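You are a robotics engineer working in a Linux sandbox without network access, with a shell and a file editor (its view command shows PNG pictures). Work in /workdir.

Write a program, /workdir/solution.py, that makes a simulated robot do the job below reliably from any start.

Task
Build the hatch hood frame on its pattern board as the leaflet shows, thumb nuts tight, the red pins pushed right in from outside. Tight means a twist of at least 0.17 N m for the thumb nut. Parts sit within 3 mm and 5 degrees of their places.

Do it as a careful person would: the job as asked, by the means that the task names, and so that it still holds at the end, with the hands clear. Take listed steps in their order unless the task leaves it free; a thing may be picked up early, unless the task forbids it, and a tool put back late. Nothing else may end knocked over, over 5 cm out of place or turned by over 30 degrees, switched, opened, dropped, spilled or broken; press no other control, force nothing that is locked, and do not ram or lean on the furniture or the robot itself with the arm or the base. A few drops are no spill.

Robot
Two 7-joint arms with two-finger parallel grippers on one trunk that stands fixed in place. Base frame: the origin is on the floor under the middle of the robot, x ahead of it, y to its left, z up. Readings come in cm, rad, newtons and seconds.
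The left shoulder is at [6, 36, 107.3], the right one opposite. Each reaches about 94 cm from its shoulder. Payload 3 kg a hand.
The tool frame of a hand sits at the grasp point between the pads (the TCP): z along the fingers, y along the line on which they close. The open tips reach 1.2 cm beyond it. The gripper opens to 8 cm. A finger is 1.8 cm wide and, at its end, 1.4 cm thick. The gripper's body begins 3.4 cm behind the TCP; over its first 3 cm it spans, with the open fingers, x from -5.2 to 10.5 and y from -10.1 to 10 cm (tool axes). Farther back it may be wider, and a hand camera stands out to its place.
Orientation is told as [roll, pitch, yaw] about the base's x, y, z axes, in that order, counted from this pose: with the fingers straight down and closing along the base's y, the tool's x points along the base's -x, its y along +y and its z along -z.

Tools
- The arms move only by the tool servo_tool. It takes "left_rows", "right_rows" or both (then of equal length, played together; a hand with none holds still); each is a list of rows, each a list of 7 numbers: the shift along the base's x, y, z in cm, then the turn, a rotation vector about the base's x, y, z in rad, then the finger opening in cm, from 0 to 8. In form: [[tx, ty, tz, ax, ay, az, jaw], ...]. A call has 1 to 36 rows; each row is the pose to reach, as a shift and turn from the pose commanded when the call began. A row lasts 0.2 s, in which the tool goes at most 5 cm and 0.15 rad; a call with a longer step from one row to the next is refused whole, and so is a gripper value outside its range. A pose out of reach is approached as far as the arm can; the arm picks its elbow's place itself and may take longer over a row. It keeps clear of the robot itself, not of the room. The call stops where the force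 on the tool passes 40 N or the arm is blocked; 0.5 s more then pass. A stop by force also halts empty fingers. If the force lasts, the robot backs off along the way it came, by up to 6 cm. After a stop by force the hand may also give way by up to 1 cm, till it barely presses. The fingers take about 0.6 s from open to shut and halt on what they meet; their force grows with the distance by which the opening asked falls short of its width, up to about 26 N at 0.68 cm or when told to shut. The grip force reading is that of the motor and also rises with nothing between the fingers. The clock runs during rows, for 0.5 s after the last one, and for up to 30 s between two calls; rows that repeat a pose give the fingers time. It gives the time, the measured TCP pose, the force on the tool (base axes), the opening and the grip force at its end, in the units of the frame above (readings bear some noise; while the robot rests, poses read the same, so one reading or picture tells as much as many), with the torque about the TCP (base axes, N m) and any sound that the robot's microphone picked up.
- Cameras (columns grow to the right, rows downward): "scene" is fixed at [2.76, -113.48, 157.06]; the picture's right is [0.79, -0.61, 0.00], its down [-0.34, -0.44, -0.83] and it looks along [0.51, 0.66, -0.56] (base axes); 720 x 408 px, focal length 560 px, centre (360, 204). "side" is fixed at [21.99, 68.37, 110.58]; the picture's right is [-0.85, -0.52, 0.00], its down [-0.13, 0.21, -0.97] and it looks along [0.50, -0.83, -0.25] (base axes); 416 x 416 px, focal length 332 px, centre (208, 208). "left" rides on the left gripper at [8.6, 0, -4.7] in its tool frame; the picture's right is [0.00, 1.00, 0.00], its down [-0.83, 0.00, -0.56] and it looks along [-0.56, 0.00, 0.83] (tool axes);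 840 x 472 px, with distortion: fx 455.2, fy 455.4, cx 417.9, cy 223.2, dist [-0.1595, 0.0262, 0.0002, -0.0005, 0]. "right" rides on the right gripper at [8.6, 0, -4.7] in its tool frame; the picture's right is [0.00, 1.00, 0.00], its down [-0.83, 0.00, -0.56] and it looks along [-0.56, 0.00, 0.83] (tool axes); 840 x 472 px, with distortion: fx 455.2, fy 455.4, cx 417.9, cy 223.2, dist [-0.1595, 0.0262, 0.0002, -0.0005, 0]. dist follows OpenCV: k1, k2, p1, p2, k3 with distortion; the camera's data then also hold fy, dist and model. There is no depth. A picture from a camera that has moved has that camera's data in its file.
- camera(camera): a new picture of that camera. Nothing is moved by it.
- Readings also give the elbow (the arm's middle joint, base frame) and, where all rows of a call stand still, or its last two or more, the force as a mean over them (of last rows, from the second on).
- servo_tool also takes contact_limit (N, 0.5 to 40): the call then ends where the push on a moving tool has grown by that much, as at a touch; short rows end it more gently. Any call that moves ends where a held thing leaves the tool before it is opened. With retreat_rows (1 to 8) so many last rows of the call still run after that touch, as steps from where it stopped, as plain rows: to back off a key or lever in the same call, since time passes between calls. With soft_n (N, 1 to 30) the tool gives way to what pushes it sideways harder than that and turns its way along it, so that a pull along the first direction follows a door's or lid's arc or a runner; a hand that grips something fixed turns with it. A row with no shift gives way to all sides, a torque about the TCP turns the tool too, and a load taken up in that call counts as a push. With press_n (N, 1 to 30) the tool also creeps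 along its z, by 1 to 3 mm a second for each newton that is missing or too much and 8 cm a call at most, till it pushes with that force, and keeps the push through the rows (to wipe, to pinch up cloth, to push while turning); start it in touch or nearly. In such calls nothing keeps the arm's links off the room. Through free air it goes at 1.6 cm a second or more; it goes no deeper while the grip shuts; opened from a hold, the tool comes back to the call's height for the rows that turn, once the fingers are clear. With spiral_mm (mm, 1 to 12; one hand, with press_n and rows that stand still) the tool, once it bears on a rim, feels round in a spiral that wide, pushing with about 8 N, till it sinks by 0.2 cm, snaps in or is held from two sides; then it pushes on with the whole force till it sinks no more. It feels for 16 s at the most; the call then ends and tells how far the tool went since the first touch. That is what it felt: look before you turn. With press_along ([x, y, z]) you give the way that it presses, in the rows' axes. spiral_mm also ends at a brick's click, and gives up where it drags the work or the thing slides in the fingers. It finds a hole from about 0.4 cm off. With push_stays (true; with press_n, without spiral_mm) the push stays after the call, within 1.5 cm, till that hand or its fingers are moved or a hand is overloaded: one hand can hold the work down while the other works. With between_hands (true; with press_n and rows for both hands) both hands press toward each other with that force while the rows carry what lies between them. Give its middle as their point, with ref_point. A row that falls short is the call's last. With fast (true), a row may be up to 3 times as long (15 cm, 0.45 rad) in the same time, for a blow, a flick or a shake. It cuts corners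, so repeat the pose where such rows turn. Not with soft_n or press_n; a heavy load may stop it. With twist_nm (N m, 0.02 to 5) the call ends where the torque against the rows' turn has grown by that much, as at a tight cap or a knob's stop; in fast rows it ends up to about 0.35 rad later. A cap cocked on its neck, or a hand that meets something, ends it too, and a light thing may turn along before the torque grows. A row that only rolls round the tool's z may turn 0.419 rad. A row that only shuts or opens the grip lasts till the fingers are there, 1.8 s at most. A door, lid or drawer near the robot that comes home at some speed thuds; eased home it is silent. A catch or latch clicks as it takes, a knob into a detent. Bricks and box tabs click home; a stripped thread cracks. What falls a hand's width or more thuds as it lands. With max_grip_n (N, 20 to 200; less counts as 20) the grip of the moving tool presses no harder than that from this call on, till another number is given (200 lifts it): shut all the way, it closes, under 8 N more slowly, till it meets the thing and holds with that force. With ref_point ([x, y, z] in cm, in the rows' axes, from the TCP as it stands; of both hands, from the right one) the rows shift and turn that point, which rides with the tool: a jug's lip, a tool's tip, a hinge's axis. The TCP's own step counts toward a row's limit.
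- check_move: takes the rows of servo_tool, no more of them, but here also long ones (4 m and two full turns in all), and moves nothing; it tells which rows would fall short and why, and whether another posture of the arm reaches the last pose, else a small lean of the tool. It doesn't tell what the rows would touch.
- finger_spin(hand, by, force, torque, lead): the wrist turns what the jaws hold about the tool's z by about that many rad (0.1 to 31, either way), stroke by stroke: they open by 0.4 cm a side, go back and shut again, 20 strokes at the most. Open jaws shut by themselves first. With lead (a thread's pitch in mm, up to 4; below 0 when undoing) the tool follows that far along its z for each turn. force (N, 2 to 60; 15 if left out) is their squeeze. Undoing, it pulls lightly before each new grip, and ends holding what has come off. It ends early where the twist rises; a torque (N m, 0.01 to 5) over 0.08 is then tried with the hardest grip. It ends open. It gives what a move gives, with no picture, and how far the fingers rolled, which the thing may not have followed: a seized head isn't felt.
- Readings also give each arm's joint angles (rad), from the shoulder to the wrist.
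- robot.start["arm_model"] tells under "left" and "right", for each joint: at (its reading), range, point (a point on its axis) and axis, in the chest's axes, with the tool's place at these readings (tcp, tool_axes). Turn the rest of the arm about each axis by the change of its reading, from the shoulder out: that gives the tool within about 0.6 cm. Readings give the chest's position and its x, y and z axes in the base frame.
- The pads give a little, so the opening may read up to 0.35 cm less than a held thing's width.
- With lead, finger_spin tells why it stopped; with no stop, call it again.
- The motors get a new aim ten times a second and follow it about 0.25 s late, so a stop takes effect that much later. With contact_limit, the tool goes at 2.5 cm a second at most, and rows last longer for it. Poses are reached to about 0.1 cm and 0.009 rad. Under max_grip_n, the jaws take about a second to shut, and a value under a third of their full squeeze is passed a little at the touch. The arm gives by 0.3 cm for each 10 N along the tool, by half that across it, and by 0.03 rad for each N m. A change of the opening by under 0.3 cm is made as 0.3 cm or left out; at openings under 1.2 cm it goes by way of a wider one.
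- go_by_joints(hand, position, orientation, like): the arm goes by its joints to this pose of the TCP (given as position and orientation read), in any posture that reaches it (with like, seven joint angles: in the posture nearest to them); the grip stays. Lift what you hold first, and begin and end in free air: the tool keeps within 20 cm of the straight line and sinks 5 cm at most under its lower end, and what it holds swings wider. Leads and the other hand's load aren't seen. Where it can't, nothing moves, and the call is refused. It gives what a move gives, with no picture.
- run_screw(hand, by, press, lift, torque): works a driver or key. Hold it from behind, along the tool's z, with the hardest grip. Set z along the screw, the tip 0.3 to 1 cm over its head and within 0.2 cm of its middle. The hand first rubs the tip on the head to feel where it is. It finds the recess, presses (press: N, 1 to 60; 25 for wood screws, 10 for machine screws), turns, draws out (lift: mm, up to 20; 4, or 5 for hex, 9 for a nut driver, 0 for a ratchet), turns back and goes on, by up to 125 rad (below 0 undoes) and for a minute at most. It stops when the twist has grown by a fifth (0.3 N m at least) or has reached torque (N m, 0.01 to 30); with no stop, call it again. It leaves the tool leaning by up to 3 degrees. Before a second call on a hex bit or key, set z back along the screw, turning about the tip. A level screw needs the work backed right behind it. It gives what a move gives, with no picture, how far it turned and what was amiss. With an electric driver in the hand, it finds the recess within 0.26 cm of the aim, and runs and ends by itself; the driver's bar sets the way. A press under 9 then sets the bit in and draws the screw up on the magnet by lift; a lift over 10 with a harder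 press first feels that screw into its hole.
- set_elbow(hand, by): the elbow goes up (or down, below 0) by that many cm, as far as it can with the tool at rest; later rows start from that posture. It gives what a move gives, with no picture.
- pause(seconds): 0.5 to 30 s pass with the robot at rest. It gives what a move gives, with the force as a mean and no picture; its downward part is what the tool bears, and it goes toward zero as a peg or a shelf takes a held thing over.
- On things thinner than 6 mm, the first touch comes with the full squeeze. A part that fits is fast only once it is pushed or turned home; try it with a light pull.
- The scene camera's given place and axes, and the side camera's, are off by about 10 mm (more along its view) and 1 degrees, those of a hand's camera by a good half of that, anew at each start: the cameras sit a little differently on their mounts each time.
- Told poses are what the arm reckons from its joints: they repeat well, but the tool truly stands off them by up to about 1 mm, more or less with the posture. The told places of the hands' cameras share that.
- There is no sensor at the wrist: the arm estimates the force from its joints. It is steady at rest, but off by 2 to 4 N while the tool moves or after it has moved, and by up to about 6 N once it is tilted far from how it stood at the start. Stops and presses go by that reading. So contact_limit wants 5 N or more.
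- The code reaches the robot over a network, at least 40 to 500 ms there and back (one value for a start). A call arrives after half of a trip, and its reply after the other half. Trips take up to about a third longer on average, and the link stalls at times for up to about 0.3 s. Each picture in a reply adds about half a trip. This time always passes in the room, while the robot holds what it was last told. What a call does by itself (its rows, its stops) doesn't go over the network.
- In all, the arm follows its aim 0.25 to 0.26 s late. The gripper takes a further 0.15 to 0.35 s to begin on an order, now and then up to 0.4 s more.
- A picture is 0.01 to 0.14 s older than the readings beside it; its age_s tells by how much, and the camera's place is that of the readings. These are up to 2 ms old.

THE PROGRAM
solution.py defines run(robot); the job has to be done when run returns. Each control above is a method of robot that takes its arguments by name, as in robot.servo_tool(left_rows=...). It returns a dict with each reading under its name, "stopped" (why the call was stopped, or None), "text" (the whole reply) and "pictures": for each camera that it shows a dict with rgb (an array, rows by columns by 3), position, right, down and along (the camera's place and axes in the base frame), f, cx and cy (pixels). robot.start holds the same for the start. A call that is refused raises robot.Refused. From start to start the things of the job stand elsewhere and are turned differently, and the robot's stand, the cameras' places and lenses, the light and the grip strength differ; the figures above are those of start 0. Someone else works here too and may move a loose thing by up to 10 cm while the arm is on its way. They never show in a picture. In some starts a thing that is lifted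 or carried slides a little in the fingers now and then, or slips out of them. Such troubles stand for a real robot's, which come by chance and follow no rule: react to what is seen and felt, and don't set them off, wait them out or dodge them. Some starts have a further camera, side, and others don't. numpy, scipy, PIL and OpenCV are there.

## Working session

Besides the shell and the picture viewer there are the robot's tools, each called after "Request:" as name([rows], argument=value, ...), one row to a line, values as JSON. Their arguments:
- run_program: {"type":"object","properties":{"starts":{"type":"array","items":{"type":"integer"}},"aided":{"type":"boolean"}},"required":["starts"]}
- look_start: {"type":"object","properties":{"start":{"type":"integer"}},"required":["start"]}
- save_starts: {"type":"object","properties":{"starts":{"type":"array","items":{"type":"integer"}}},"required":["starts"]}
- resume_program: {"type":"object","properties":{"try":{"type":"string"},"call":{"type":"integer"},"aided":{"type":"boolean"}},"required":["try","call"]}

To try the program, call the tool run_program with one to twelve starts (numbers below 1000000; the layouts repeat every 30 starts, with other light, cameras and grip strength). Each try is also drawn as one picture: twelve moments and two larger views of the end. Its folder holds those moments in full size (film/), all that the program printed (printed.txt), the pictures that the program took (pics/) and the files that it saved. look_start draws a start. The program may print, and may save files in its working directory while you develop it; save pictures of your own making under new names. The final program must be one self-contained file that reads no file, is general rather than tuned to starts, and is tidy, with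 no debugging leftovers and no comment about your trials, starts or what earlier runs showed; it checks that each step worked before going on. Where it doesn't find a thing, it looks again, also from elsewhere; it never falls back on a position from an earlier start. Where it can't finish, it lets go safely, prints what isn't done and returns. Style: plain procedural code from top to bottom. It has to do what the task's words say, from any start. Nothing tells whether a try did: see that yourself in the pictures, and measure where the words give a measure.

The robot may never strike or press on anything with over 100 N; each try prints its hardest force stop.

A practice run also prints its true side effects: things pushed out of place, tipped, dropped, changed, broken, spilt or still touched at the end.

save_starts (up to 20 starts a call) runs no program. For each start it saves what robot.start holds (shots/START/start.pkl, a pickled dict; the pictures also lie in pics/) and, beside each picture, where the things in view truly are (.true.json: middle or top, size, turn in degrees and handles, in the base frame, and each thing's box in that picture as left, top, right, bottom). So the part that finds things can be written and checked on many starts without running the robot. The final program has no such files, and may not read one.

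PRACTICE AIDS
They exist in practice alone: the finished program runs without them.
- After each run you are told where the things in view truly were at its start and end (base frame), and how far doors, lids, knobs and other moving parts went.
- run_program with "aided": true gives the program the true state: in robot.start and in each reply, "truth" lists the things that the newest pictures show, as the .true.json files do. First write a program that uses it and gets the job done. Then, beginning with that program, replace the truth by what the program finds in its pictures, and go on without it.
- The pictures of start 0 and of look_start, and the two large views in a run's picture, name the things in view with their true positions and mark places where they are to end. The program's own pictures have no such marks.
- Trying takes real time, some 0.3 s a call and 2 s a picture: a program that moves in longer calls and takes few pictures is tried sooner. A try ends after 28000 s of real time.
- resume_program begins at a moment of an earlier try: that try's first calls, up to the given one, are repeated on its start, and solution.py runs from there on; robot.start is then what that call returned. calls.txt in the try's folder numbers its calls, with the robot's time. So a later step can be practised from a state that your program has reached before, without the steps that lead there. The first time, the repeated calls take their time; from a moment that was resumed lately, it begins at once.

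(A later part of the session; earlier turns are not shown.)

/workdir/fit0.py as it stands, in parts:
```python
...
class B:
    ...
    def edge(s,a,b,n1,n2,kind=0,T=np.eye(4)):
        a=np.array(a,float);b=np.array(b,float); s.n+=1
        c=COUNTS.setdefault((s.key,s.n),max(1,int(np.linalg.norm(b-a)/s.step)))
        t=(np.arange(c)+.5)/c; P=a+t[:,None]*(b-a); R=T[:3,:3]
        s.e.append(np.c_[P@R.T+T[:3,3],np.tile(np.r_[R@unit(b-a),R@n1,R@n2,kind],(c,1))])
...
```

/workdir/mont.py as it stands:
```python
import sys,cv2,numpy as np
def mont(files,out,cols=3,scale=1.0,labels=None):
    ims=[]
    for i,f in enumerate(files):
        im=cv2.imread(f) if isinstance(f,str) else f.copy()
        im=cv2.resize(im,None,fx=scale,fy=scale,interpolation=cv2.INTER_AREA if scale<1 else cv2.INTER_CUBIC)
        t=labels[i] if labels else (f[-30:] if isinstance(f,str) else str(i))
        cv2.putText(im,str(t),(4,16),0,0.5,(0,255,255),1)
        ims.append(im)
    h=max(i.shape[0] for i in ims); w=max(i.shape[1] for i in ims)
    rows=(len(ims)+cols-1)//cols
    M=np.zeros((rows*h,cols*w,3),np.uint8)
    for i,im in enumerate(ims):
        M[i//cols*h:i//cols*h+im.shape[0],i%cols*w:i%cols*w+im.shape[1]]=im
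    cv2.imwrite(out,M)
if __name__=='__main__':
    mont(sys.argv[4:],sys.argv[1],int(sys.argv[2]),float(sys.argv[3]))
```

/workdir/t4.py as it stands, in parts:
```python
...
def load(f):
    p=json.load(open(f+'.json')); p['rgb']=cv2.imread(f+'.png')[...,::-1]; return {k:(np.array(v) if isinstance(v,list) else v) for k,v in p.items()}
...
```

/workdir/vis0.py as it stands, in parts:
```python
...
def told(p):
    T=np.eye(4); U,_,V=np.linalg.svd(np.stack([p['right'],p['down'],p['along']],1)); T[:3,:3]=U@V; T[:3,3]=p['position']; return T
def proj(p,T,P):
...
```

View /workdir/tmp/a.png

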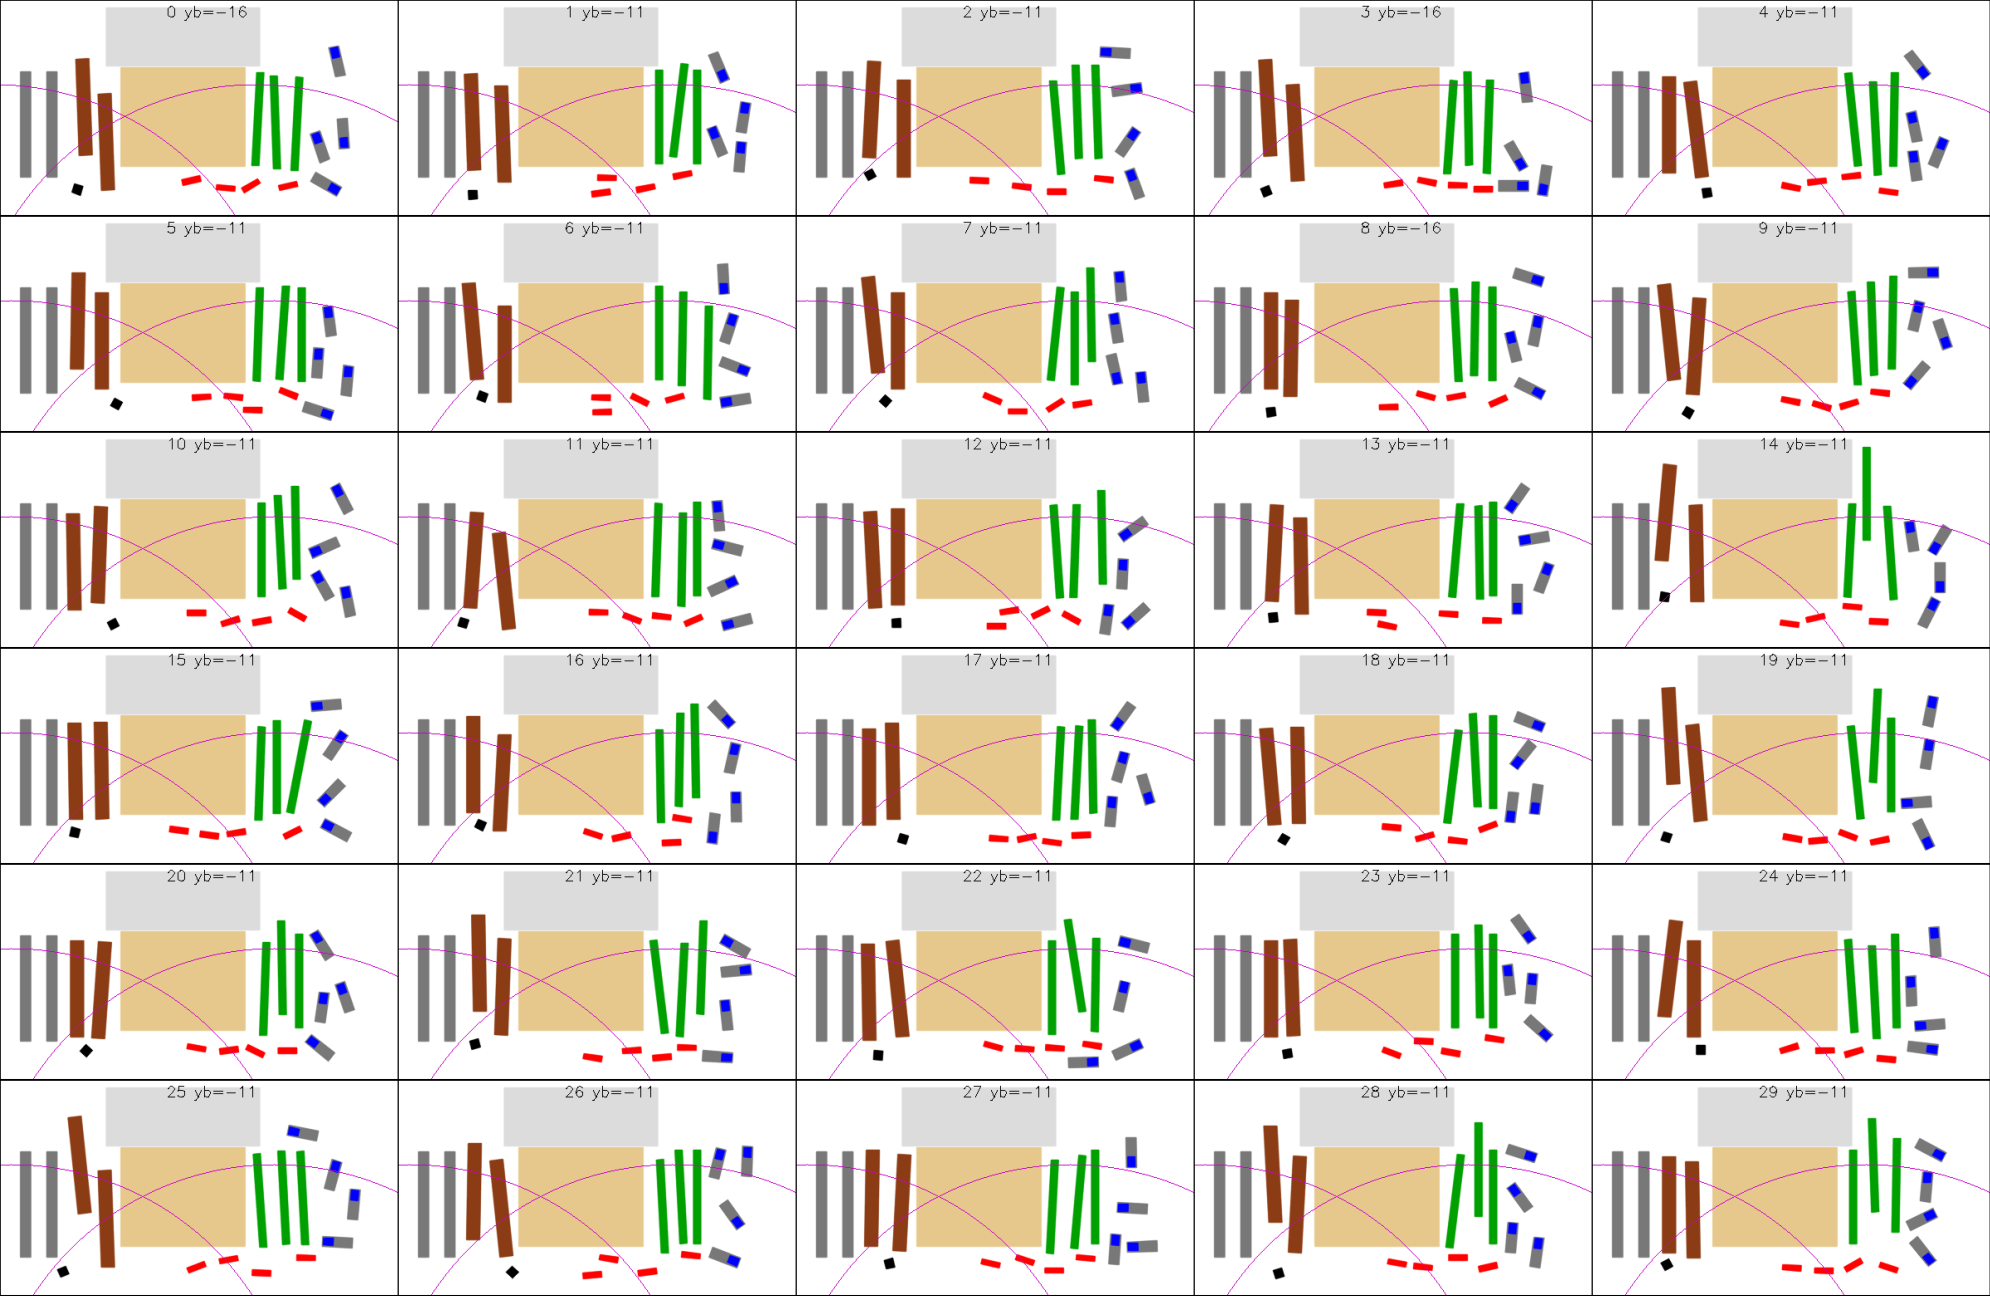

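```bash
mkdir -p /workdir/src; cd /workdir; cat > src/1_shapes.py <<'E'
"""Builds the hatch hood frame: pads, deck mounts, thumb nuts, bows, pins and battens.

Parts are found and measured by fitting their edges in the pictures of the hand cameras.
Lengths are in cm, angles in rad, and poses are 4 x 4 matrices in the base frame.
"""
import itertools

import cv2
import numpy as np
from numpy import pi
from numpy.linalg import inv, norm
from scipy.spatial.transform import Rotation

X, Y, Z = np.eye(3)
HANDS = ("right", "left")
OTHER = {"right": "left", "left": "right"}


# ---------------------------------------------------------------- poses

def unit(v):
    return v / np.maximum(norm(v, axis=-1, keepdims=True), 1e-9)


def rigid(shift=(0, 0, 0), turn=(0, 0, 0)):
    pose = np.eye(4)
    pose[:3, :3] = cv2.Rodrigues(np.array(turn, float))[0]
    pose[:3, 3] = shift
    return pose


def flat(x, y, z, yaw=0.0):
    return rigid((x, y, z), (0, 0, yaw))


def frame(origin, z_axis, y_hint=None):
    """The pose at origin with this z axis and its y axis nearest to the hint."""
    z = unit(np.array(z_axis, float))
    if y_hint is None:
        y_hint = Y if abs(z[1]) < 0.9 else X
    x = unit(np.cross(y_hint, z))
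    pose = rigid(origin)
    pose[:3, :3] = np.column_stack([x, np.cross(z, x), z])
    return pose


def shifted(pose, shift):
    return rigid(shift) @ pose


def turned(pose, turn, about):
    return rigid(about) @ rigid(turn=turn) @ rigid(-np.asarray(about)) @ pose


def transform(pose, points):
    return np.asarray(points, float) @ pose[:3, :3].T + pose[:3, 3]


def turn_between(start, end):
    return Rotation.from_matrix(end[:3, :3] @ start[:3, :3].T).as_rotvec()


def distance(a, b):
    return norm(a[:3, 3] - b[:3, 3])


def yaw_of(pose):
    return np.arctan2(pose[1, 0], pose[0, 0])


def wrap(angle):
    return (angle + pi) % (2 * pi) - pi


# ---------------------------------------------------------------- shapes
# A shape holds edge samples (point, tangent, the normals of both faces, and a signed radius
# where the edge is the contour of a rod) and solids (pose, half sizes, round or not).

def shape(edges=(), solids=()):
    return {"edges": np.vstack([np.zeros((0, 13)), *edges]), "solids": list(solids)}


def join(*shapes):
    return shape([s["edges"] for s in shapes], [solid for s in shapes for solid in s["solids"]])


def placed(pose, body):
    edges = body["edges"].copy()
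    edges[:, :12] = (edges[:, :12].reshape(-1, 3) @ pose[:3, :3].T).reshape(-1, 12)
    edges[:, :3] += pose[:3, 3]
    return shape([edges], [(pose @ at, half, is_round) for at, half, is_round in body["solids"]])


def segment(a, b, face, other_face, radius=0.0):
    a, b = np.array(a, float), np.array(b, float)
    length = norm(b - a)
    count = int(max(1, min(length / 0.14, 12), length / 0.4))
    points = a + np.outer((np.arange(count) + 0.5) / count, b - a)
    return np.c_[points, np.tile(np.r_[unit(b - a), face, other_face, radius], (count, 1))]


def circle(centre, axis, radius, walled=False):
    at = frame(centre, axis)
    angles = np.linspace(0, 2 * pi, int(max(24, 30 * radius)), endpoint=False)
    radial = np.outer(np.cos(angles), at[:3, 0]) + np.outer(np.sin(angles), at[:3, 1])
    face = np.tile(at[:3, 2], (len(angles), 1))
    return np.c_[at[:3, 3] + radius * radial, np.cross(face, radial), face,
                 radial if walled else face, 0 * angles]


def prism_edges(corners, z0, z1):
    corners = np.array(corners, float)
    following = np.roll(corners, -1, axis=0)
    sides = unit(np.cross(np.c_[following - corners, np.zeros(len(corners))], Z))
    edges = []
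    for k, (a, b) in enumerate(zip(corners, following)):
        edges += [segment([*a, z0], [*a, z1], sides[k - 1], sides[k]),
                  segment([*a, z1], [*b, z1], sides[k], Z),
                  segment([*a, z0], [*b, z0], sides[k], -Z)]
    return edges


def box_solid(xs, ys, zs):
    low, high = np.sort([xs, ys, zs], axis=1).T
    return rigid((low + high) / 2), (high - low) / 2, False


def rod_solid(a, b, radius):
    a, b = np.array(a, float), np.array(b, float)
    return frame((a + b) / 2, b - a), np.array([radius, radius, norm(b - a) / 2]), True


def box(xs, ys, zs):
    (x0, x1), (y0, y1) = sorted(xs), sorted(ys)
    return shape(prism_edges([(x0, y0), (x1, y0), (x1, y1), (x0, y1)], *zs), [box_solid(xs, ys, zs)])


def rod(a, b, radius, caps=(False, True)):
    axis = np.subtract(b, a)
    edges = [segment(a, b, Z, Z, side * radius) for side in (1, -1)]
    edges += [circle(end, side * axis, radius, walled=True)
              for end, side, shown in zip((a, b), (-1, 1), caps) if shown]
    return shape(edges, [rod_solid(a, b, radius)])


def hole(centre, axis, radius):
    return shape([circle(centre, axis, radius)])


def surface_points(body, step=0.45):
    """Points all over the solids of a shape, to keep the arms away from."""
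    clouds = []
    for at, half, is_round in body["solids"]:
        spacing = max(step, np.sort(half)[1] / 16)
        grid = np.stack(np.meshgrid(*[np.linspace(-1, 1, int(2 * h / spacing) + 2) for h in half]), -1)
        grid = grid[np.abs(grid).max(-1) == 1]
        if is_round:
            grid[:, :2] = unit(grid[:, :2]) * np.abs(grid[:, :2]).max(1, keepdims=True)
        clouds.append(transform(at, grid * half))
    return np.vstack(clouds)


# ---------------------------------------------------------------- the kit

SIGNS = (1, -1)
CORNERS = list(itertools.product(SIGNS, SIGNS))
BOARD_THICKNESS, PAD_THICKNESS, PLATE_THICKNESS = 1.2, 1.2, 0.5
STUD_X, STUD_Y, STUD_HEIGHT = 5.8, 13.0, 3.0
FORK_OFFSET, FORK_HALF_WIDTH, PIN_HEIGHT = 5.2, 0.94, 2.2
BOW_HEIGHT, PEG_SPACING = 15.0, 5.5


def board_shape():
    pieces = [box((-13.5, 13.5), (-17, 17), (-BOARD_THICKNESS, 0))]
    for grow in (-0.06, 0.06):
        line = [(sx * 8.19 + (1.48 + grow) * np.cos(a), sy * 7.98 + (1.48 + grow) * np.sin(a), 0)
                for k, (sx, sy) in enumerate([(1, 1), (-1, 1), (-1, -1), (1, -1)])
                for a in np.linspace(k * pi / 2, (k + 1) * pi / 2, 5)]
        pieces.append(shape([segment(line[k - 1], line[k], Z, Z) for k in range(len(line))]))
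    for sx, sy in CORNERS:
        x, y = sx * STUD_X, sy * STUD_Y
        pieces += [hole((sx * 12.2, sy * 9.0, 0.02), Z, 0.39), rod((x, y, 0), (x, y, STUD_HEIGHT), 0.26)]
    return join(*pieces)


def pad_shape():
    top = PAD_THICKNESS
    return join(box((-13.2, 13.2), (-1.8, 1.8), (0, top)),
                *[hole((s * STUD_X, 0, top), Z, 0.345) for s in SIGNS],
                *[rod((s * 8.3, 0, top), (s * 8.3, 0, 1.9), 0.25) for s in SIGNS])


def mount_shape():
    """The origin lies under the stud hole, and x points to the fork."""
    top, fork = PLATE_THICKNESS, FORK_OFFSET
    pieces = [box((-1.4, 6.8), (-1.4, 1.4), (0, top)), hole((0, 0, top), Z, 0.345), hole((2.5, 0, top), Z, 0.345)]
    for s in SIGNS:
        pieces += [box((fork - 1.36, fork + 1.36), (s * 0.47, s * FORK_HALF_WIDTH), (top, 3.28)),
                   box((fork + s * 1.06, fork + s * 1.36), (-0.47, 0.47), (top, 1.6)),
                   hole((fork, s * FORK_HALF_WIDTH, PIN_HEIGHT), s * Y, 0.36),
                   hole((fork, s * 0.47, PIN_HEIGHT), -s * Y, 0.36)]
    return join(*pieces)


def nut_shape():
    return join(rod((0, 0, 0.55), (0, 0, 1.8), 1.17, caps=(True, True)),
                rod((0, 0, 0), (0, 0, 0.55), 0.87, caps=(True, False)), hole((0, 0, 1.8), Z, 0.33))


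def bow_shape():
    """The origin lies midway between the feet, and y runs from foot to foot."""
    bend, top = 5.0, BOW_HEIGHT
    pieces = [rod((0, bend - STUD_Y, top), (0, STUD_Y - bend, top), 1.1, caps=(False, False))]
    for s in SIGNS:
        y = s * STUD_Y
        arc = [(0, y - s * bend * (1 - np.cos(a)), top - bend * (1 - np.sin(a))) for a in np.linspace(0, pi / 2, 11)]
        line = [(0, y, 6.4)] + arc
        pieces += [rod(a, b, 1.1, caps=(False, False)) for a, b in zip(line, line[1:])]
        pieces += [rod((0, y, 3.7), (0, y, 6.3), 1.4), box((-1, 1), (y - 0.4, y + 0.4), (0, 3.2)),
                   hole((0, y + 0.4, 1.7), Y, 0.36), hole((0, y - 0.4, 1.7), -Y, 0.36)]
    pieces += [rod((0, k * PEG_SPACING, top + 1.1), (0, k * PEG_SPACING, top + 2.55), 0.28) for k in (-1, 0, 1)]
    return join(*pieces)


def pin_shape():
    """The origin lies on the face of the collar, and x points to the tip."""
    hexagon = [(0.77 * np.cos(k * pi / 3), 0.77 * np.sin(k * pi / 3)) for k in range(6)]
    along_x = frame((0, 0, 0), X, Z)
    pieces = [rod((0, 0, 0), (2.4, 0, 0), 0.25), rod((-1.0, 0, 0), (-0.32, 0, 0), 0.55, caps=(False, False))]
    for back, front in ((-0.32, 0.0), (-2.6, -1.0)):
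        solid = rod_solid((0, 0, back), (0, 0, front), 0.68)
        pieces.append(placed(along_x, shape(prism_edges(hexagon, back, front), [solid])))
    return join(*pieces)


def batten_shape():
    return join(box((-12.8, 12.8), (-1, 1), (0, 1.05)), *[hole((s * 11, 0, 1.05), Z, 0.395) for s in SIGNS])


def rack_shape():
    pieces = [box((-15.2, 15.2), (-6.0, 6.0), (0, 0.8))]
    for sx, sy in CORNERS:
        pieces += [box((sx * 11.9, sx * 14.1), (sy * 1.85, sy * 5.35), (0.8, 2.8)),
                   hole((sx * 6.0, sy * 4.5, 0.82), Z, 0.39)]
    return join(*pieces)


def leaflet_shape():
    """The leaning leaflet, from its lower edge."""
    return placed(rigid(turn=0.53 * Y), box((0, 0.6), (-21.2, 21.2), (0, 31.5)))


SHAPES = {"board": board_shape(), "pad": pad_shape(), "mount": mount_shape(), "nut": nut_shape(),
          "bow": bow_shape(), "pin": pin_shape(), "batten": batten_shape(), "rack": rack_shape(),
          "leaflet": leaflet_shape()}
CLOUDS = {kind: surface_points(body) for kind, body in SHAPES.items()}
E
cat > src/2_vision.py <<'E'


# ---------------------------------------------------------------- edges in pictures
# A view holds a picture, its gradients, its lens, the camera's pose ("eye") and the solids of
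# the robot that may hide things ("arms").

def make_view(picture):
    image = cv2.GaussianBlur(picture["rgb"].astype(np.float32), (0, 0), 0.7)
    axes = Rotation.from_matrix(np.column_stack([picture[k] for k in ("right", "down", "along")]))
    told = rigid(picture["position"], axes.as_rotvec())
    return {"image": image, "told": told, "eye": told, "arms": [],
            "gradients": [cv2.Scharr(image, -1, dx, 1 - dx, scale=1 / 32) for dx in (1, 0)],
            "focal": np.array([picture["f"], picture.get("fy", picture["f"])]),
            "centre": np.array([picture["cx"], picture["cy"]]),
            "dist": np.array(picture.get("dist", np.zeros(5)), float)}


def project(view, points):
    """Pixels of points that are given in the camera's frame."""
    depth = np.maximum(points[..., 2], 0.5)
    x, y = np.clip(points[..., 0] / depth, -3, 3), np.clip(points[..., 1] / depth, -3, 3)
    k1, k2, p1, p2, k3 = view["dist"]
    r = x * x + y * y
    gain = 1 + r * (k1 + r * (k2 + r * k3))
    bent = np.stack([x * gain + 2 * p1 * x * y + p2 * (r + 2 * x * x),
                     y * gain + 2 * p2 * x * y + p1 * (r + 2 * y * y)], -1)
    return bent * view["focal"] + view["centre"]


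def in_picture(view, points, border=4):
    pixels = project(view, points)
    size = np.array(view["image"].shape[1::-1])
    return (points[..., 2] > 1) & (pixels > border).all(-1) & (pixels < size - border).all(-1)


def sample(image, pixels):
    pixels = pixels.astype(np.float32)
    return cv2.remap(image, pixels[..., 0], pixels[..., 1], cv2.INTER_CUBIC, borderMode=cv2.BORDER_REPLICATE)


def hidden(points, eye, solids, grow):
    """Which points have one of the solids between them and the eye."""
    result = np.zeros(len(points), bool)
    if not solids or not len(points):
        return result
    sight = unit(points - eye)
    for at, half, is_round in solids:
        middle = at[:3, 3] - eye
        near = np.flatnonzero(~result & (middle @ middle - (sight @ middle) ** 2 < (norm(half) + 0.3) ** 2))
        if not len(near):
            continue
        start = (points[near] - at[:3, 3]) @ at[:3, :3]
        way = (eye - points[near]) @ at[:3, :3] + 1e-9
        limits = np.array([(s * (half + grow) - start) / way for s in SIGNS])
        enter, leave = limits.min(0).max(1), limits.max(0).min(1)
        if is_round:
            a, b = (way[:, :2] ** 2).sum(1), (start[:, :2] * way[:, :2]).sum(1)
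            root = np.sqrt(np.maximum(b * b - a * ((start[:, :2] ** 2).sum(1) - (half[0] + grow) ** 2), 0))
            enter, leave = np.maximum(enter, (-b - root) / a), np.minimum(leave, (-b + root) / a)
        result[near] = np.maximum(enter, 0.03 / norm(way, axis=1) * (grow > 0)) < np.minimum(leave, 1)
    return result


def outline(body, eye):
    """Points and tangents of the edges that a shape shows to an eye in its own frame."""
    edges = body["edges"]
    points, tangents, radius = edges[:, :3].copy(), edges[:, 3:6], edges[:, 12:]
    sight = eye - points
    facing = ((sight * edges[:, 6:9]).sum(1) > 0) | ((sight * edges[:, 9:12]).sum(1) > 0) | (radius[:, 0] != 0)
    across = sight - tangents * (sight * tangents).sum(1, keepdims=True)
    ratio = np.minimum(np.abs(radius) / np.maximum(norm(across, axis=1, keepdims=True), 1e-6), 1)
    points += np.abs(radius) * ratio * unit(across) + radius * np.sqrt(1 - ratio ** 2) * np.cross(tangents, unit(across))
    facing &= norm(across, axis=1) > 0.15 * norm(sight, axis=1)
    points, tangents = points[facing], tangents[facing]
    free = ~hidden(points, eye, body["solids"], -0.03)
    return points[free], tangents[free]


def visible_edges(view, body, pose, blockers):
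    """The outline of a shape, in its own frame, without what the picture misses or other things hide."""
    to_camera = inv(view["eye"]) @ pose
    points, tangents = outline(body, inv(to_camera)[:3, 3])
    keep = np.flatnonzero(in_picture(view, transform(to_camera, points)))
    world, eye = transform(pose, points[keep]), view["eye"][:3, 3]
    keep = keep[~(hidden(world, eye, view["arms"], 0.08) | hidden(world, eye, blockers, -0.08))]
    keep = keep[np.linspace(0, len(keep) - 1, min(len(keep), 700)).astype(int)]
    return points[keep], tangents[keep]


def edge_candidates(view, points, tangents, reach):
    """Across each expected edge: the normal in the picture, and the offset and strength of the edges there."""
    pixels = project(view, points)
    along = unit(project(view, points + 0.01 * tangents) - pixels)
    normal = along[:, ::-1] * (-1, 1)
    steps = np.arange(-reach - 1, reach + 2.0)
    line = pixels[:, None] + steps[:, None] * normal[:, None]
    gx, gy = (sum(sample(g, line + k * along[:, None]) for k in (-1.5, 0, 1.5)) / 3 for g in view["gradients"])
    across, lengthwise = (((gx * d[:, :1, None] + gy * d[:, 1:, None]) ** 2).mean(2) for d in (normal, along))
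    strength = np.maximum(across - 3 * lengthwise, 0) / (across + lengthwise + 9)
    before, here, after = (np.log(across[:, k:k + len(steps) - 2] + 1e-3) for k in range(3))
    peak = (here >= before) & (here > after)
    offsets = steps[1:-1] + peak * 0.5 * (before - after) / np.minimum(before - 2 * here + after, -1e-6)
    return normal, offsets, strength[:, 1:-1] * peak


def settle(x, jacobian, offsets, strength, widths):
    """Draws the parameters to the nearest edges, ever more narrowly. Returns them and each point's match."""
    rows = np.arange(len(offsets))
    for width in widths:
        misses = offsets - (jacobian @ x)[:, None]
        weights = strength / (1 + (misses / width) ** 2) ** 2
        best = weights.argmax(1)
        weighted = jacobian.T * weights[rows, best] / (2.0 + width ** 2)
        x = np.linalg.solve(weighted @ jacobian + np.eye(len(x)), weighted @ offsets[rows, best])
    return x, (strength * np.exp(-0.5 * ((offsets - (jacobian @ x)[:, None]) / 1.1) ** 2)).max(1)


def promising_starts(jacobian, offsets, strength, reach):
    """Among random parameters, a few distinct ones that put the outline near many edges."""
    trials = np.random.default_rng(0).normal(size=(2500, jacobian.shape[1]))
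    nearness = cv2.GaussianBlur(cv2.dilate(strength.astype(np.float32), np.ones((1, 1 + 2 * (reach // 12 + 1)))), (5, 1), 0)
    nearness = np.pad(nearness, ((0, 0), (1, 1)))
    rows = np.arange(0, len(offsets), 1 + len(offsets) // 500)
    shifts = trials @ jacobian[rows].T + offsets[rows, reach]
    columns = np.clip(np.rint(shifts - 2 * offsets[rows, reach]).astype(int) + reach + 1, 0, 2 * reach + 2)
    starts = []
    for k in np.argsort(-nearness[rows, columns].sum(1))[:80]:
        if len(starts) < 8 and all(np.abs(shifts[k] - shifts[j]).mean() > 0.08 * reach for j in starts):
            starts.append(k)
    return list(trials[starts])


def fit(body, views, place, spread, blockers=()):
    """Finds the parameters that lay a shape's outline on the edges in the views.

    place(parameters) gives the shape's pose as each view has it; the parameters are expected
    within about spread of zero. Also returns the share of the outline that met an edge, and
    the number of outline points in sight.
    """
    spread = np.array(spread, float)
    x, match = np.zeros(len(spread)), np.zeros(0)
    for stage in range(3):
        def to_cameras(at):
            return [inv(view["eye"]) @ pose for view, pose in zip(views, place(at * spread))]

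        poses, nudged = to_cameras(x), [to_cameras(x + 0.01 * e) for e in np.eye(len(x))]
        seen = []
        for k, view in enumerate(views):
            points, tangents = visible_edges(view, body, view["eye"] @ poses[k], blockers)
            if len(points) >= 5:
                here = transform(poses[k], points)
                flow = [project(view, transform(other[k], points)) - project(view, here) for other in nudged]
                seen.append((view, here, tangents @ poses[k][:3, :3].T, np.stack(flow, -1) / 0.01))
        if not seen:
            return x * spread, 0.0, 0
        typical = np.median(np.concatenate([norm(flow, axis=(1, 2)) for *_, flow in seen]))
        reach = int(np.clip(2.2 * typical, 5, (60, 9, 5)[stage]))
        found = [edge_candidates(view, points, tangents, reach) for view, points, tangents, _ in seen]
        jacobian = np.vstack([np.einsum("ni,nik->nk", f[0], s[3]) for f, s in zip(found, seen)])
        offsets, strength = (np.vstack([f[k] for f in found]) for k in (1, 2))
        offsets += (jacobian @ x)[:, None]
        fine = [2.0, 1.5, 1.2, 1.0, 1.0]
        results = [settle(x, jacobian, offsets, strength, fine)]
        if stage < 2:
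            results.append(settle(x, jacobian, offsets, strength, [*np.geomspace(reach, 2.5, 7), *fine]))
        if stage == 0 and reach > 5:
            results += [settle(start, jacobian, offsets, strength, [2 + reach / 10, 2.5, *fine])
                        for start in promising_starts(jacobian, offsets, strength, reach)]
        x, match = max(results, key=lambda r: r[1].sum() - 0.3 * r[0] @ r[0])
    return x * spread, float(match.mean()), len(match)


def fit_pose(body, views, guess, spread, blockers=(), pivot=(0, 0, 0)):
    """Refines a pose by shifts along, and turns about, the shape's own axes through the pivot."""
    free = np.flatnonzero(spread)

    def pose_for(values):
        change = np.zeros(6)
        change[free] = values
        return guess @ rigid(np.add(pivot, change[:3]), change[3:]) @ rigid(np.negative(pivot))

    values, quality, count = fit(body, views, lambda v: [pose_for(v)] * len(views), np.array(spread)[free], blockers)
    return pose_for(values), quality, count


# ---------------------------------------------------------------- searching the bench

def edge_map(views, area, height, scale):
    """The edges that the views agree on at one height, seen from above, by their doubled angle."""
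    xs, ys = (np.arange(low, high, 1 / scale) for low, high in area)
    grid = np.stack(np.meshgrid(xs, ys, [height], indexing="ij"), -1)[:, :, 0]
    total, weight = np.zeros((len(xs), len(ys), 2), np.float32), np.zeros((len(xs), len(ys)), np.float32)
    for view in views:
        points = transform(inv(view["eye"]), grid)
        coarse = grid[::4, ::4]
        free = ~hidden(coarse.reshape(-1, 3), view["eye"][:3, 3], view["arms"], 0.3).reshape(coarse.shape[:2])
        usable = in_picture(view, points) & np.kron(free, np.ones((4, 4), bool))[:len(xs), :len(ys)]
        usable = cv2.erode(usable.astype(np.float32), np.ones((3, 3))) * np.minimum(1, (40 / norm(points, axis=2)) ** 3)
        image = sample(view["image"], project(view, points))
        gx, gy = (cv2.Scharr(image, -1, dx, 1 - dx, scale=1 / 32) for dx in (0, 1))
        xx, yy, xy = (gx * gx).mean(2), (gy * gy).mean(2), (gx * gy).mean(2)
        total += np.dstack([xx - yy, 2 * xy]) * (usable / (xx + yy + 60))[..., None]
        weight += usable
    return total / np.maximum(weight, 0.5)[..., None]


def search(body, views, area, base, yaws, count, scale=7):
    """The likeliest poses of a shape that rests at height base, with their scores."""
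    points, tangents = outline(body, 1000 * Z)
    levels = np.round(points[:, 2], 1)
    common = [z for z in np.unique(levels) if np.mean(levels == z) > 0.15]
    maps = {z: edge_map(views, area, base + z, scale) for z in common}
    half = int(norm(points[:, :2], axis=1).max() * scale) + 2
    scores = []
    for yaw in yaws:
        score = 0
        for z in common:
            cells = np.rint(transform(flat(0, 0, 0, yaw), points[levels == z])[:, :2] * scale).astype(int) + half
            doubled = 2 * (np.arctan2(tangents[levels == z, 1], tangents[levels == z, 0]) + yaw + pi / 2)
            for k, wave in enumerate((np.cos, np.sin)):
                kernel = np.zeros((2 * half + 1, 2 * half + 1), np.float32)
                np.add.at(kernel, tuple(cells.T), wave(doubled))
                score = score + cv2.filter2D(maps[z][..., k], -1, kernel, borderType=cv2.BORDER_CONSTANT)
        scores.append(score / np.isin(levels, common).sum())
    best, which = np.max(scores, 0), np.argmax(scores, 0)
    found = []
    for _ in range(count):
        i, j = np.unravel_index(best.argmax(), best.shape)
        found.append((flat(area[0][0] + i / scale, area[1][0] + j / scale, base, yaws[which[i, j]]), float(best[i, j])))
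        cv2.circle(best, (int(j), int(i)), int(1.2 * scale), -1, -1)
    return found
E
cat > lib.py <<'E'
import glob,pickle
for f in sorted(glob.glob('/workdir/src/[0-9]*.py')):
    exec(compile(open(f).read(),f,'exec'))
np.set_printoptions(suppress=True,linewidth=200,precision=3)
from mont import mont
def overlay(view,body,pose,zoom=2,pad=15,blockers=(),crop=True,col=(0,255,0),im=None):
    P,_=visible_edges(view,body,pose,blockers); uv=project(view,transform(inv(view['eye'])@pose,P))
    img=np.clip(view['image'],0,255).astype(np.uint8)[...,::-1]
    lo,hi=np.array([0,0]),np.array(img.shape[1::-1])
    if crop and len(uv): lo=np.maximum(uv.min(0)-pad,0).astype(int); hi=np.minimum(uv.max(0)+pad,hi).astype(int)
    if im is None: im=cv2.resize(img[lo[1]:hi[1],lo[0]:hi[0]],None,fx=zoom,fy=zoom,interpolation=cv2.INTER_CUBIC)
    for u in (uv-lo+.5)*zoom-.5: cv2.circle(im,(int(u[0]*16),int(u[1]*16)),14,col,-1,cv2.LINE_AA,4)
    return im
def p6(T): return np.r_[T[:3,3],Rotation.from_matrix(T[:3,:3]).as_euler('xyz')]
E
cat > t5.py <<'E'
from lib import *
import time
L=pickle.load(open('runs/004_start0/log.pkl','rb')); Xs=pickle.load(open('tmp/X1.pkl','rb'))
V=[make_view(l[3]) for l in L]
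t=time.time(); vs=V[:11]; B0=flat(76,-16,75,0)
def place(x): return [v['eye']@inv(rigid(x[:3],x[3:6]))@inv(v['eye'])@B0@flat(*x[6:]) for v in vs]
print(fit(SHAPES['board'],vs,place,[.5,.5,.5,.01,.01,.01,.5,.5,.5,.01]),time.time()-t)
for v,l in zip(V,L): v['eye']=v['told']@rigid(Xs[l[0]][:3],Xs[l[0]][3:])
ims=[]
for kind,vs,g,sp in [('mount',V[17:19],flat(59.3,-52.7,73.95,1.05+pi+.05),[.4,.4,.05,0,0,.06]),('pin',V[11:13],flat(58.8,-18.4,74.65,1.79+pi),[.4,.4,.1,.1,.05,.06]),('nut',V[14:16],flat(58.5,-6.5,73.95),[.4,.4,.1,0,0,0]),('bow',V[30:36],flat(74,27.1,74.8,pi/2),[.4,.4,.2,0.01,0.01,.02]),('rack',V[30:36],flat(74,23.5,73.95),[.4,.4,.1,0,0,.02])]:
    t=time.time(); T,q,n=fit_pose(SHAPES[kind],vs,g,sp); print(kind,p6(T),q,n,time.time()-t)
    for v in (vs[:2] if len(vs)==2 else vs[4:6]): ims.append(overlay(v,SHAPES[kind],T,3 if len(vs)==2 else 1.3)[:420,:640])
mont(ims[2:],'tmp/a.jpg',3)
E
python3 t5.py
```

```text
(array([-0.091,  0.144,  0.749, -0.001, -0.001,  0.009, -0.077, -0.017,  0.05 ,  0.   ]), 0.743299112294753, 7360) 0.488262414932251
mount [ 59.158 -52.875  73.959   0.      0.     -2.089] 0.6940469232889983 688 0.044420719146728516
pin [ 58.838 -18.391  74.744  -0.058  -0.017  -1.333] 0.49964310358173203 321 0.028245925903320312
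nut [58.696 -6.871 74.012  0.     0.     0.   ] 0.6092278376409775 184 0.017566442489624023
bow [74.056 27.057 74.797 -0.002 -0.     1.569] 0.4035828586828294 3026 0.15638446807861328
rack [74.078 23.473 73.852  0.     0.    -0.001] 0.30412963236491397 4135 0.14908385276794434
```

View /workdir/tmp/a.jpg

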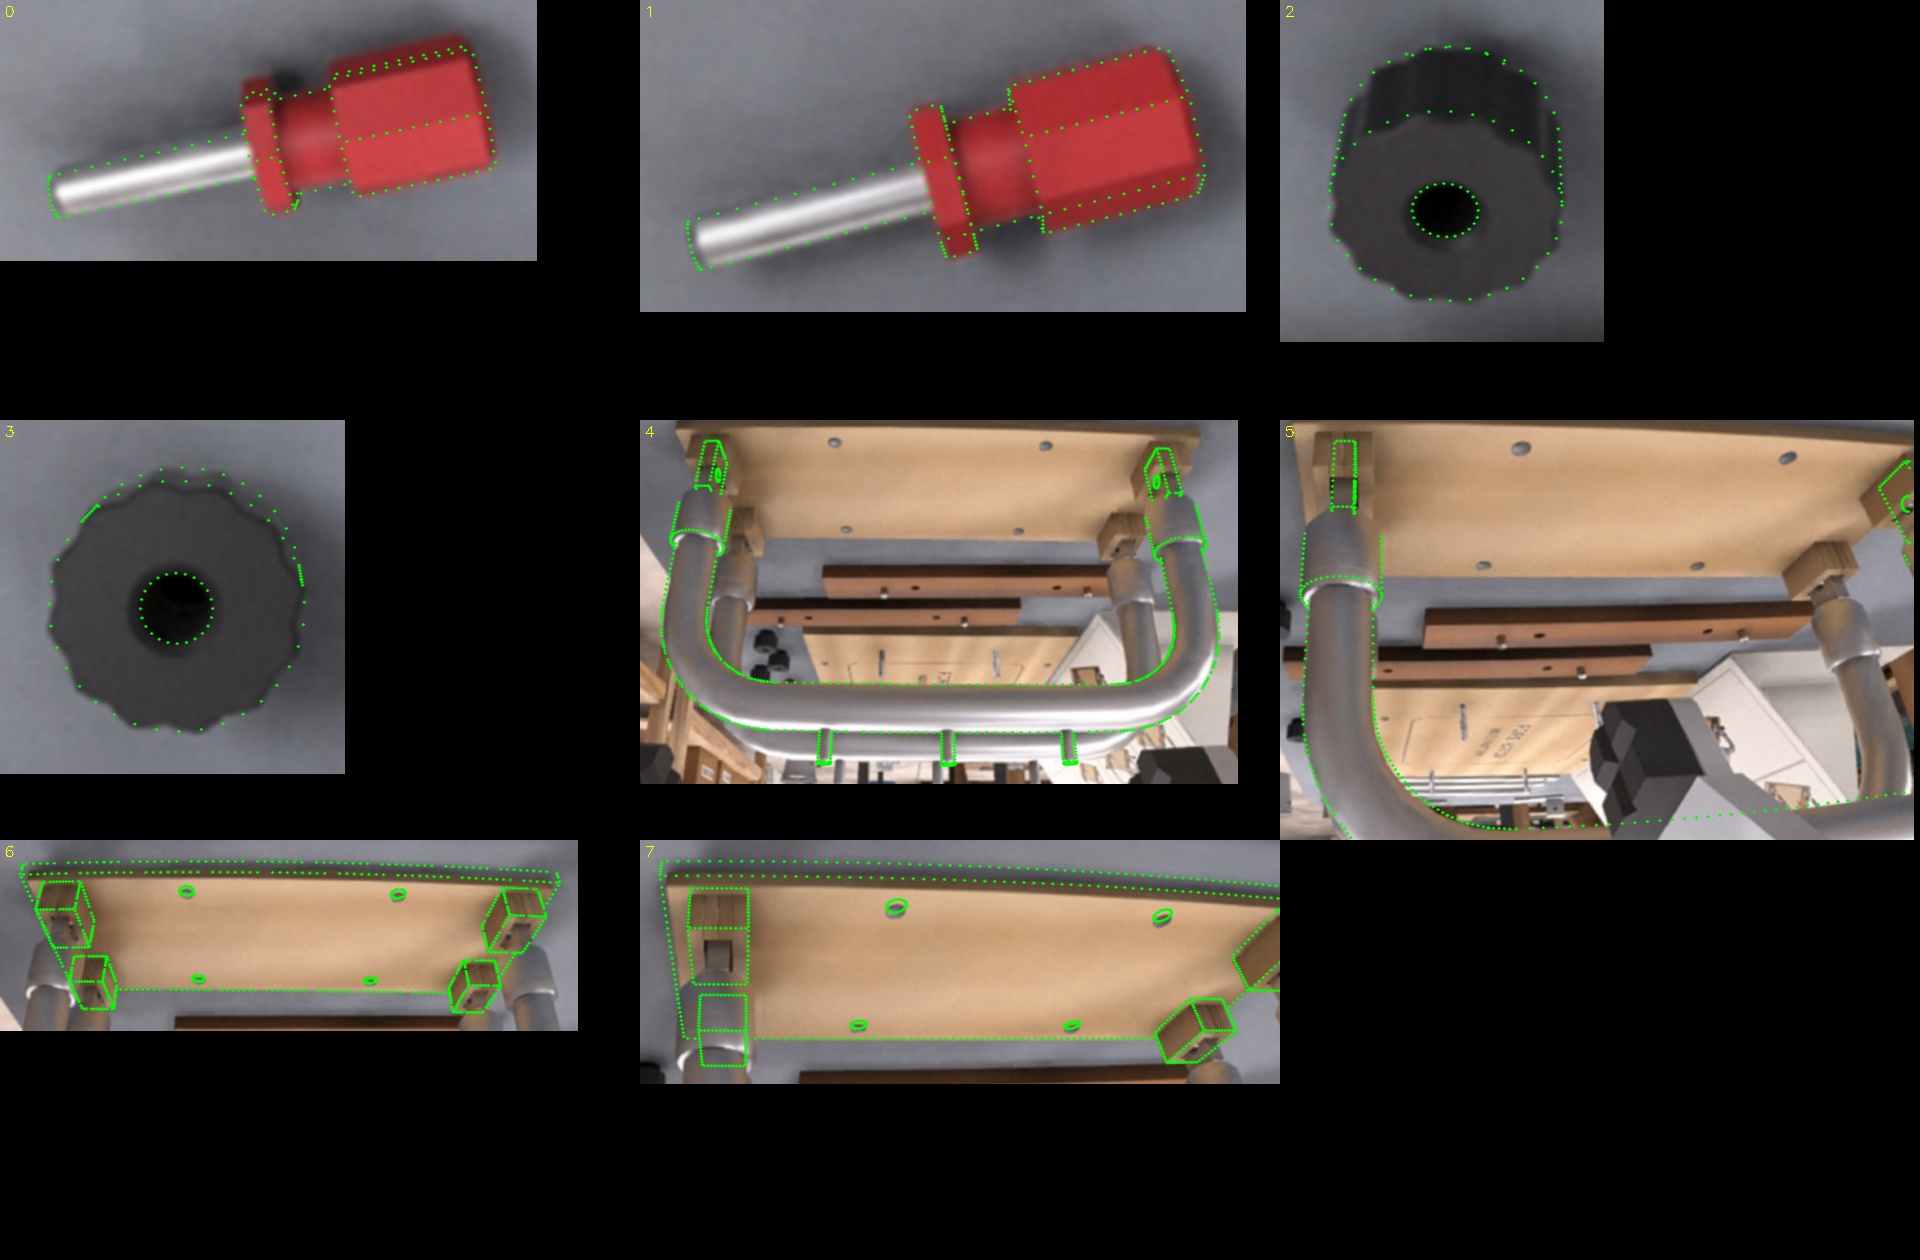

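```bash
cd /workdir; cat > tune.py <<'E'
from lib import *
def tune(build,d,views,T,sp,step=0.06,rounds=3,blockers=()):
    d=dict(d)
    def q(d):
        b=build(**d); T2,qq,n=fit_pose(b,views,T,sp,blockers); return qq
    best=q(d)
    for r in range(rounds):
        for k in d:
            c=[(q({**d,k:d[k]+s*step}),d[k]+s*step) for s in (-4,-2,-1,1,2,4)]
            if max(c)[0]>best: best,d[k]=max(c)
        step/=2
    print({k:round(v,3) for k,v in d.items()},round(best,3),p6(fit_pose(build(**d),views,T,sp,blockers)[0]))
    return d
E
cat > t6.py <<'E'
from tune import *
L=pickle.load(open('runs/004_start0/log.pkl','rb')); Xs=pickle.load(open('tmp/X1.pkl','rb'))
V=[make_view(l[3]) for l in L]
for v,l in zip(V,L): v['eye']=v['told']@rigid(Xs[l[0]][:3],Xs[l[0]][3:])
def rack(hl,hw,t,bl,bw,bh,sx,sy):
    pieces = [box((-hl, hl), (-hw, hw), (0, t))]
    for a, b in CORNERS:
        pieces += [box((a*(13-bl), a*(13+bl)), (b*(3.6-bw), b*(3.6+bw)), (t, bh)), hole((a*sx, b*sy, t+.02), Z, 0.39)]
    return join(*pieces)
bows=[s for y in (19.9,27.07) for s in placed(flat(74.05,y,74.8,pi/2),SHAPES['bow'])['solids']]
tune(rack,dict(hl=15,hw=5.6,t=.8,bl=1.1,bw=1.75,bh=2.8,sx=6,sy=4.3),V[30:36],flat(74.06,23.47,73.95),[.05,.05,.03,0,0,.002],0.08,blockers=bows)
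def pin(R,tip,c,n,h,nr):
    o=[(R/np.cos(pi/8)*np.cos((k+.5)*pi/4),R/np.cos(pi/8)*np.sin((k+.5)*pi/4)) for k in range(8)]
    along_x = frame((0, 0, 0), X, Z)
    pieces = [rod((0, 0, 0), (tip, 0, 0), 0.25), rod((n, 0, 0), (c, 0, 0), nr, caps=(False, False))]
    for back, front in ((c, 0.0), (h, n)):
        pieces.append(placed(along_x, shape(prism_edges(o, back, front), [rod_solid((0, 0, back), (0, 0, front), R)])))
    return join(*pieces)
tune(pin,dict(R=.74,tip=2.4,c=-.32,n=-1,h=-2.6,nr=.55),V[11:13],flat(58.8,-18.4,74.72,-1.333),[.1,.1,.1,.05,.02,.03],0.03)
def nut(r,h,z0,r0,hr): return join(rod((0, 0, z0), (0, 0, h), r, caps=(True, True)),rod((0, 0, 0), (0, 0, z0), r0, caps=(True, False)), hole((0, 0, h), Z, hr))
d=dict(r=1.17,h=1.8,z0=.55,r0=.87,hr=.33)
tune(nut,d,[V[i] for i in (29,31,32,35,28)],flat(56.25,12.9,73.97),[.1,.1,.03,0,0,0],0.04)
def bow(bend,top,r,fr,f0,f1,ph,pr):
    pieces = [rod((0, bend - STUD_Y, top), (0, STUD_Y - bend, top), r, caps=(False, False))]
    for s in SIGNS:
        y = s * STUD_Y
        arc = [(0, y - s * bend * (1 - np.cos(a)), top - bend * (1 - np.sin(a))) for a in np.linspace(0, pi / 2, 11)]
        line = [(0, y, 6.4)] + arc
        pieces += [rod(a, b, r, caps=(False, False)) for a, b in zip(line, line[1:])]
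        pieces += [rod((0, y, f0), (0, y, f1), fr)]
    pieces += [rod((0, k * PEG_SPACING, top + 1.1), (0, k * PEG_SPACING, top + ph), pr) for k in (-1, 0, 1)]
    return join(*pieces)
tune(bow,dict(bend=5,top=15,r=1.1,fr=1.4,f0=3.7,f1=6.3,ph=2.55,pr=.28),V[30:36],flat(74.056,27.057,74.78,pi/2),[.05,.05,.01,.003,.003,.003],0.04,2)
E
time python3 t6.py
```

```text
{'hl': 15, 'hw': 5.66, 't': 0.84, 'bl': 1.1, 'bw': 1.71, 'bh': 2.58, 'sx': 5.96, 'sy': 4.46} 0.54 [74.052 23.469 74.026  0.     0.    -0.001]
{'R': 0.732, 'tip': 2.355, 'c': -0.305, 'n': -1, 'h': -2.51, 'nr': 0.543} 0.566 [ 58.834 -18.372  74.64    0.015  -0.001  -1.324]
{'r': 1.13, 'h': 2.0, 'z0': 0.41, 'r0': 0.66, 'hr': 0.31} 0.543 [56.274 12.974 73.998  0.     0.     0.   ]
{'bend': 4.98, 'top': 15, 'r': 1.08, 'fr': 1.38, 'f0': 3.86, 'f1': 6.34, 'ph': 2.39, 'pr': 0.26} 0.513 [74.037 27.054 74.789 -0.001 -0.     1.569]
real	0m25.245s
user	0m27.585s
sys	0m0.792s
```

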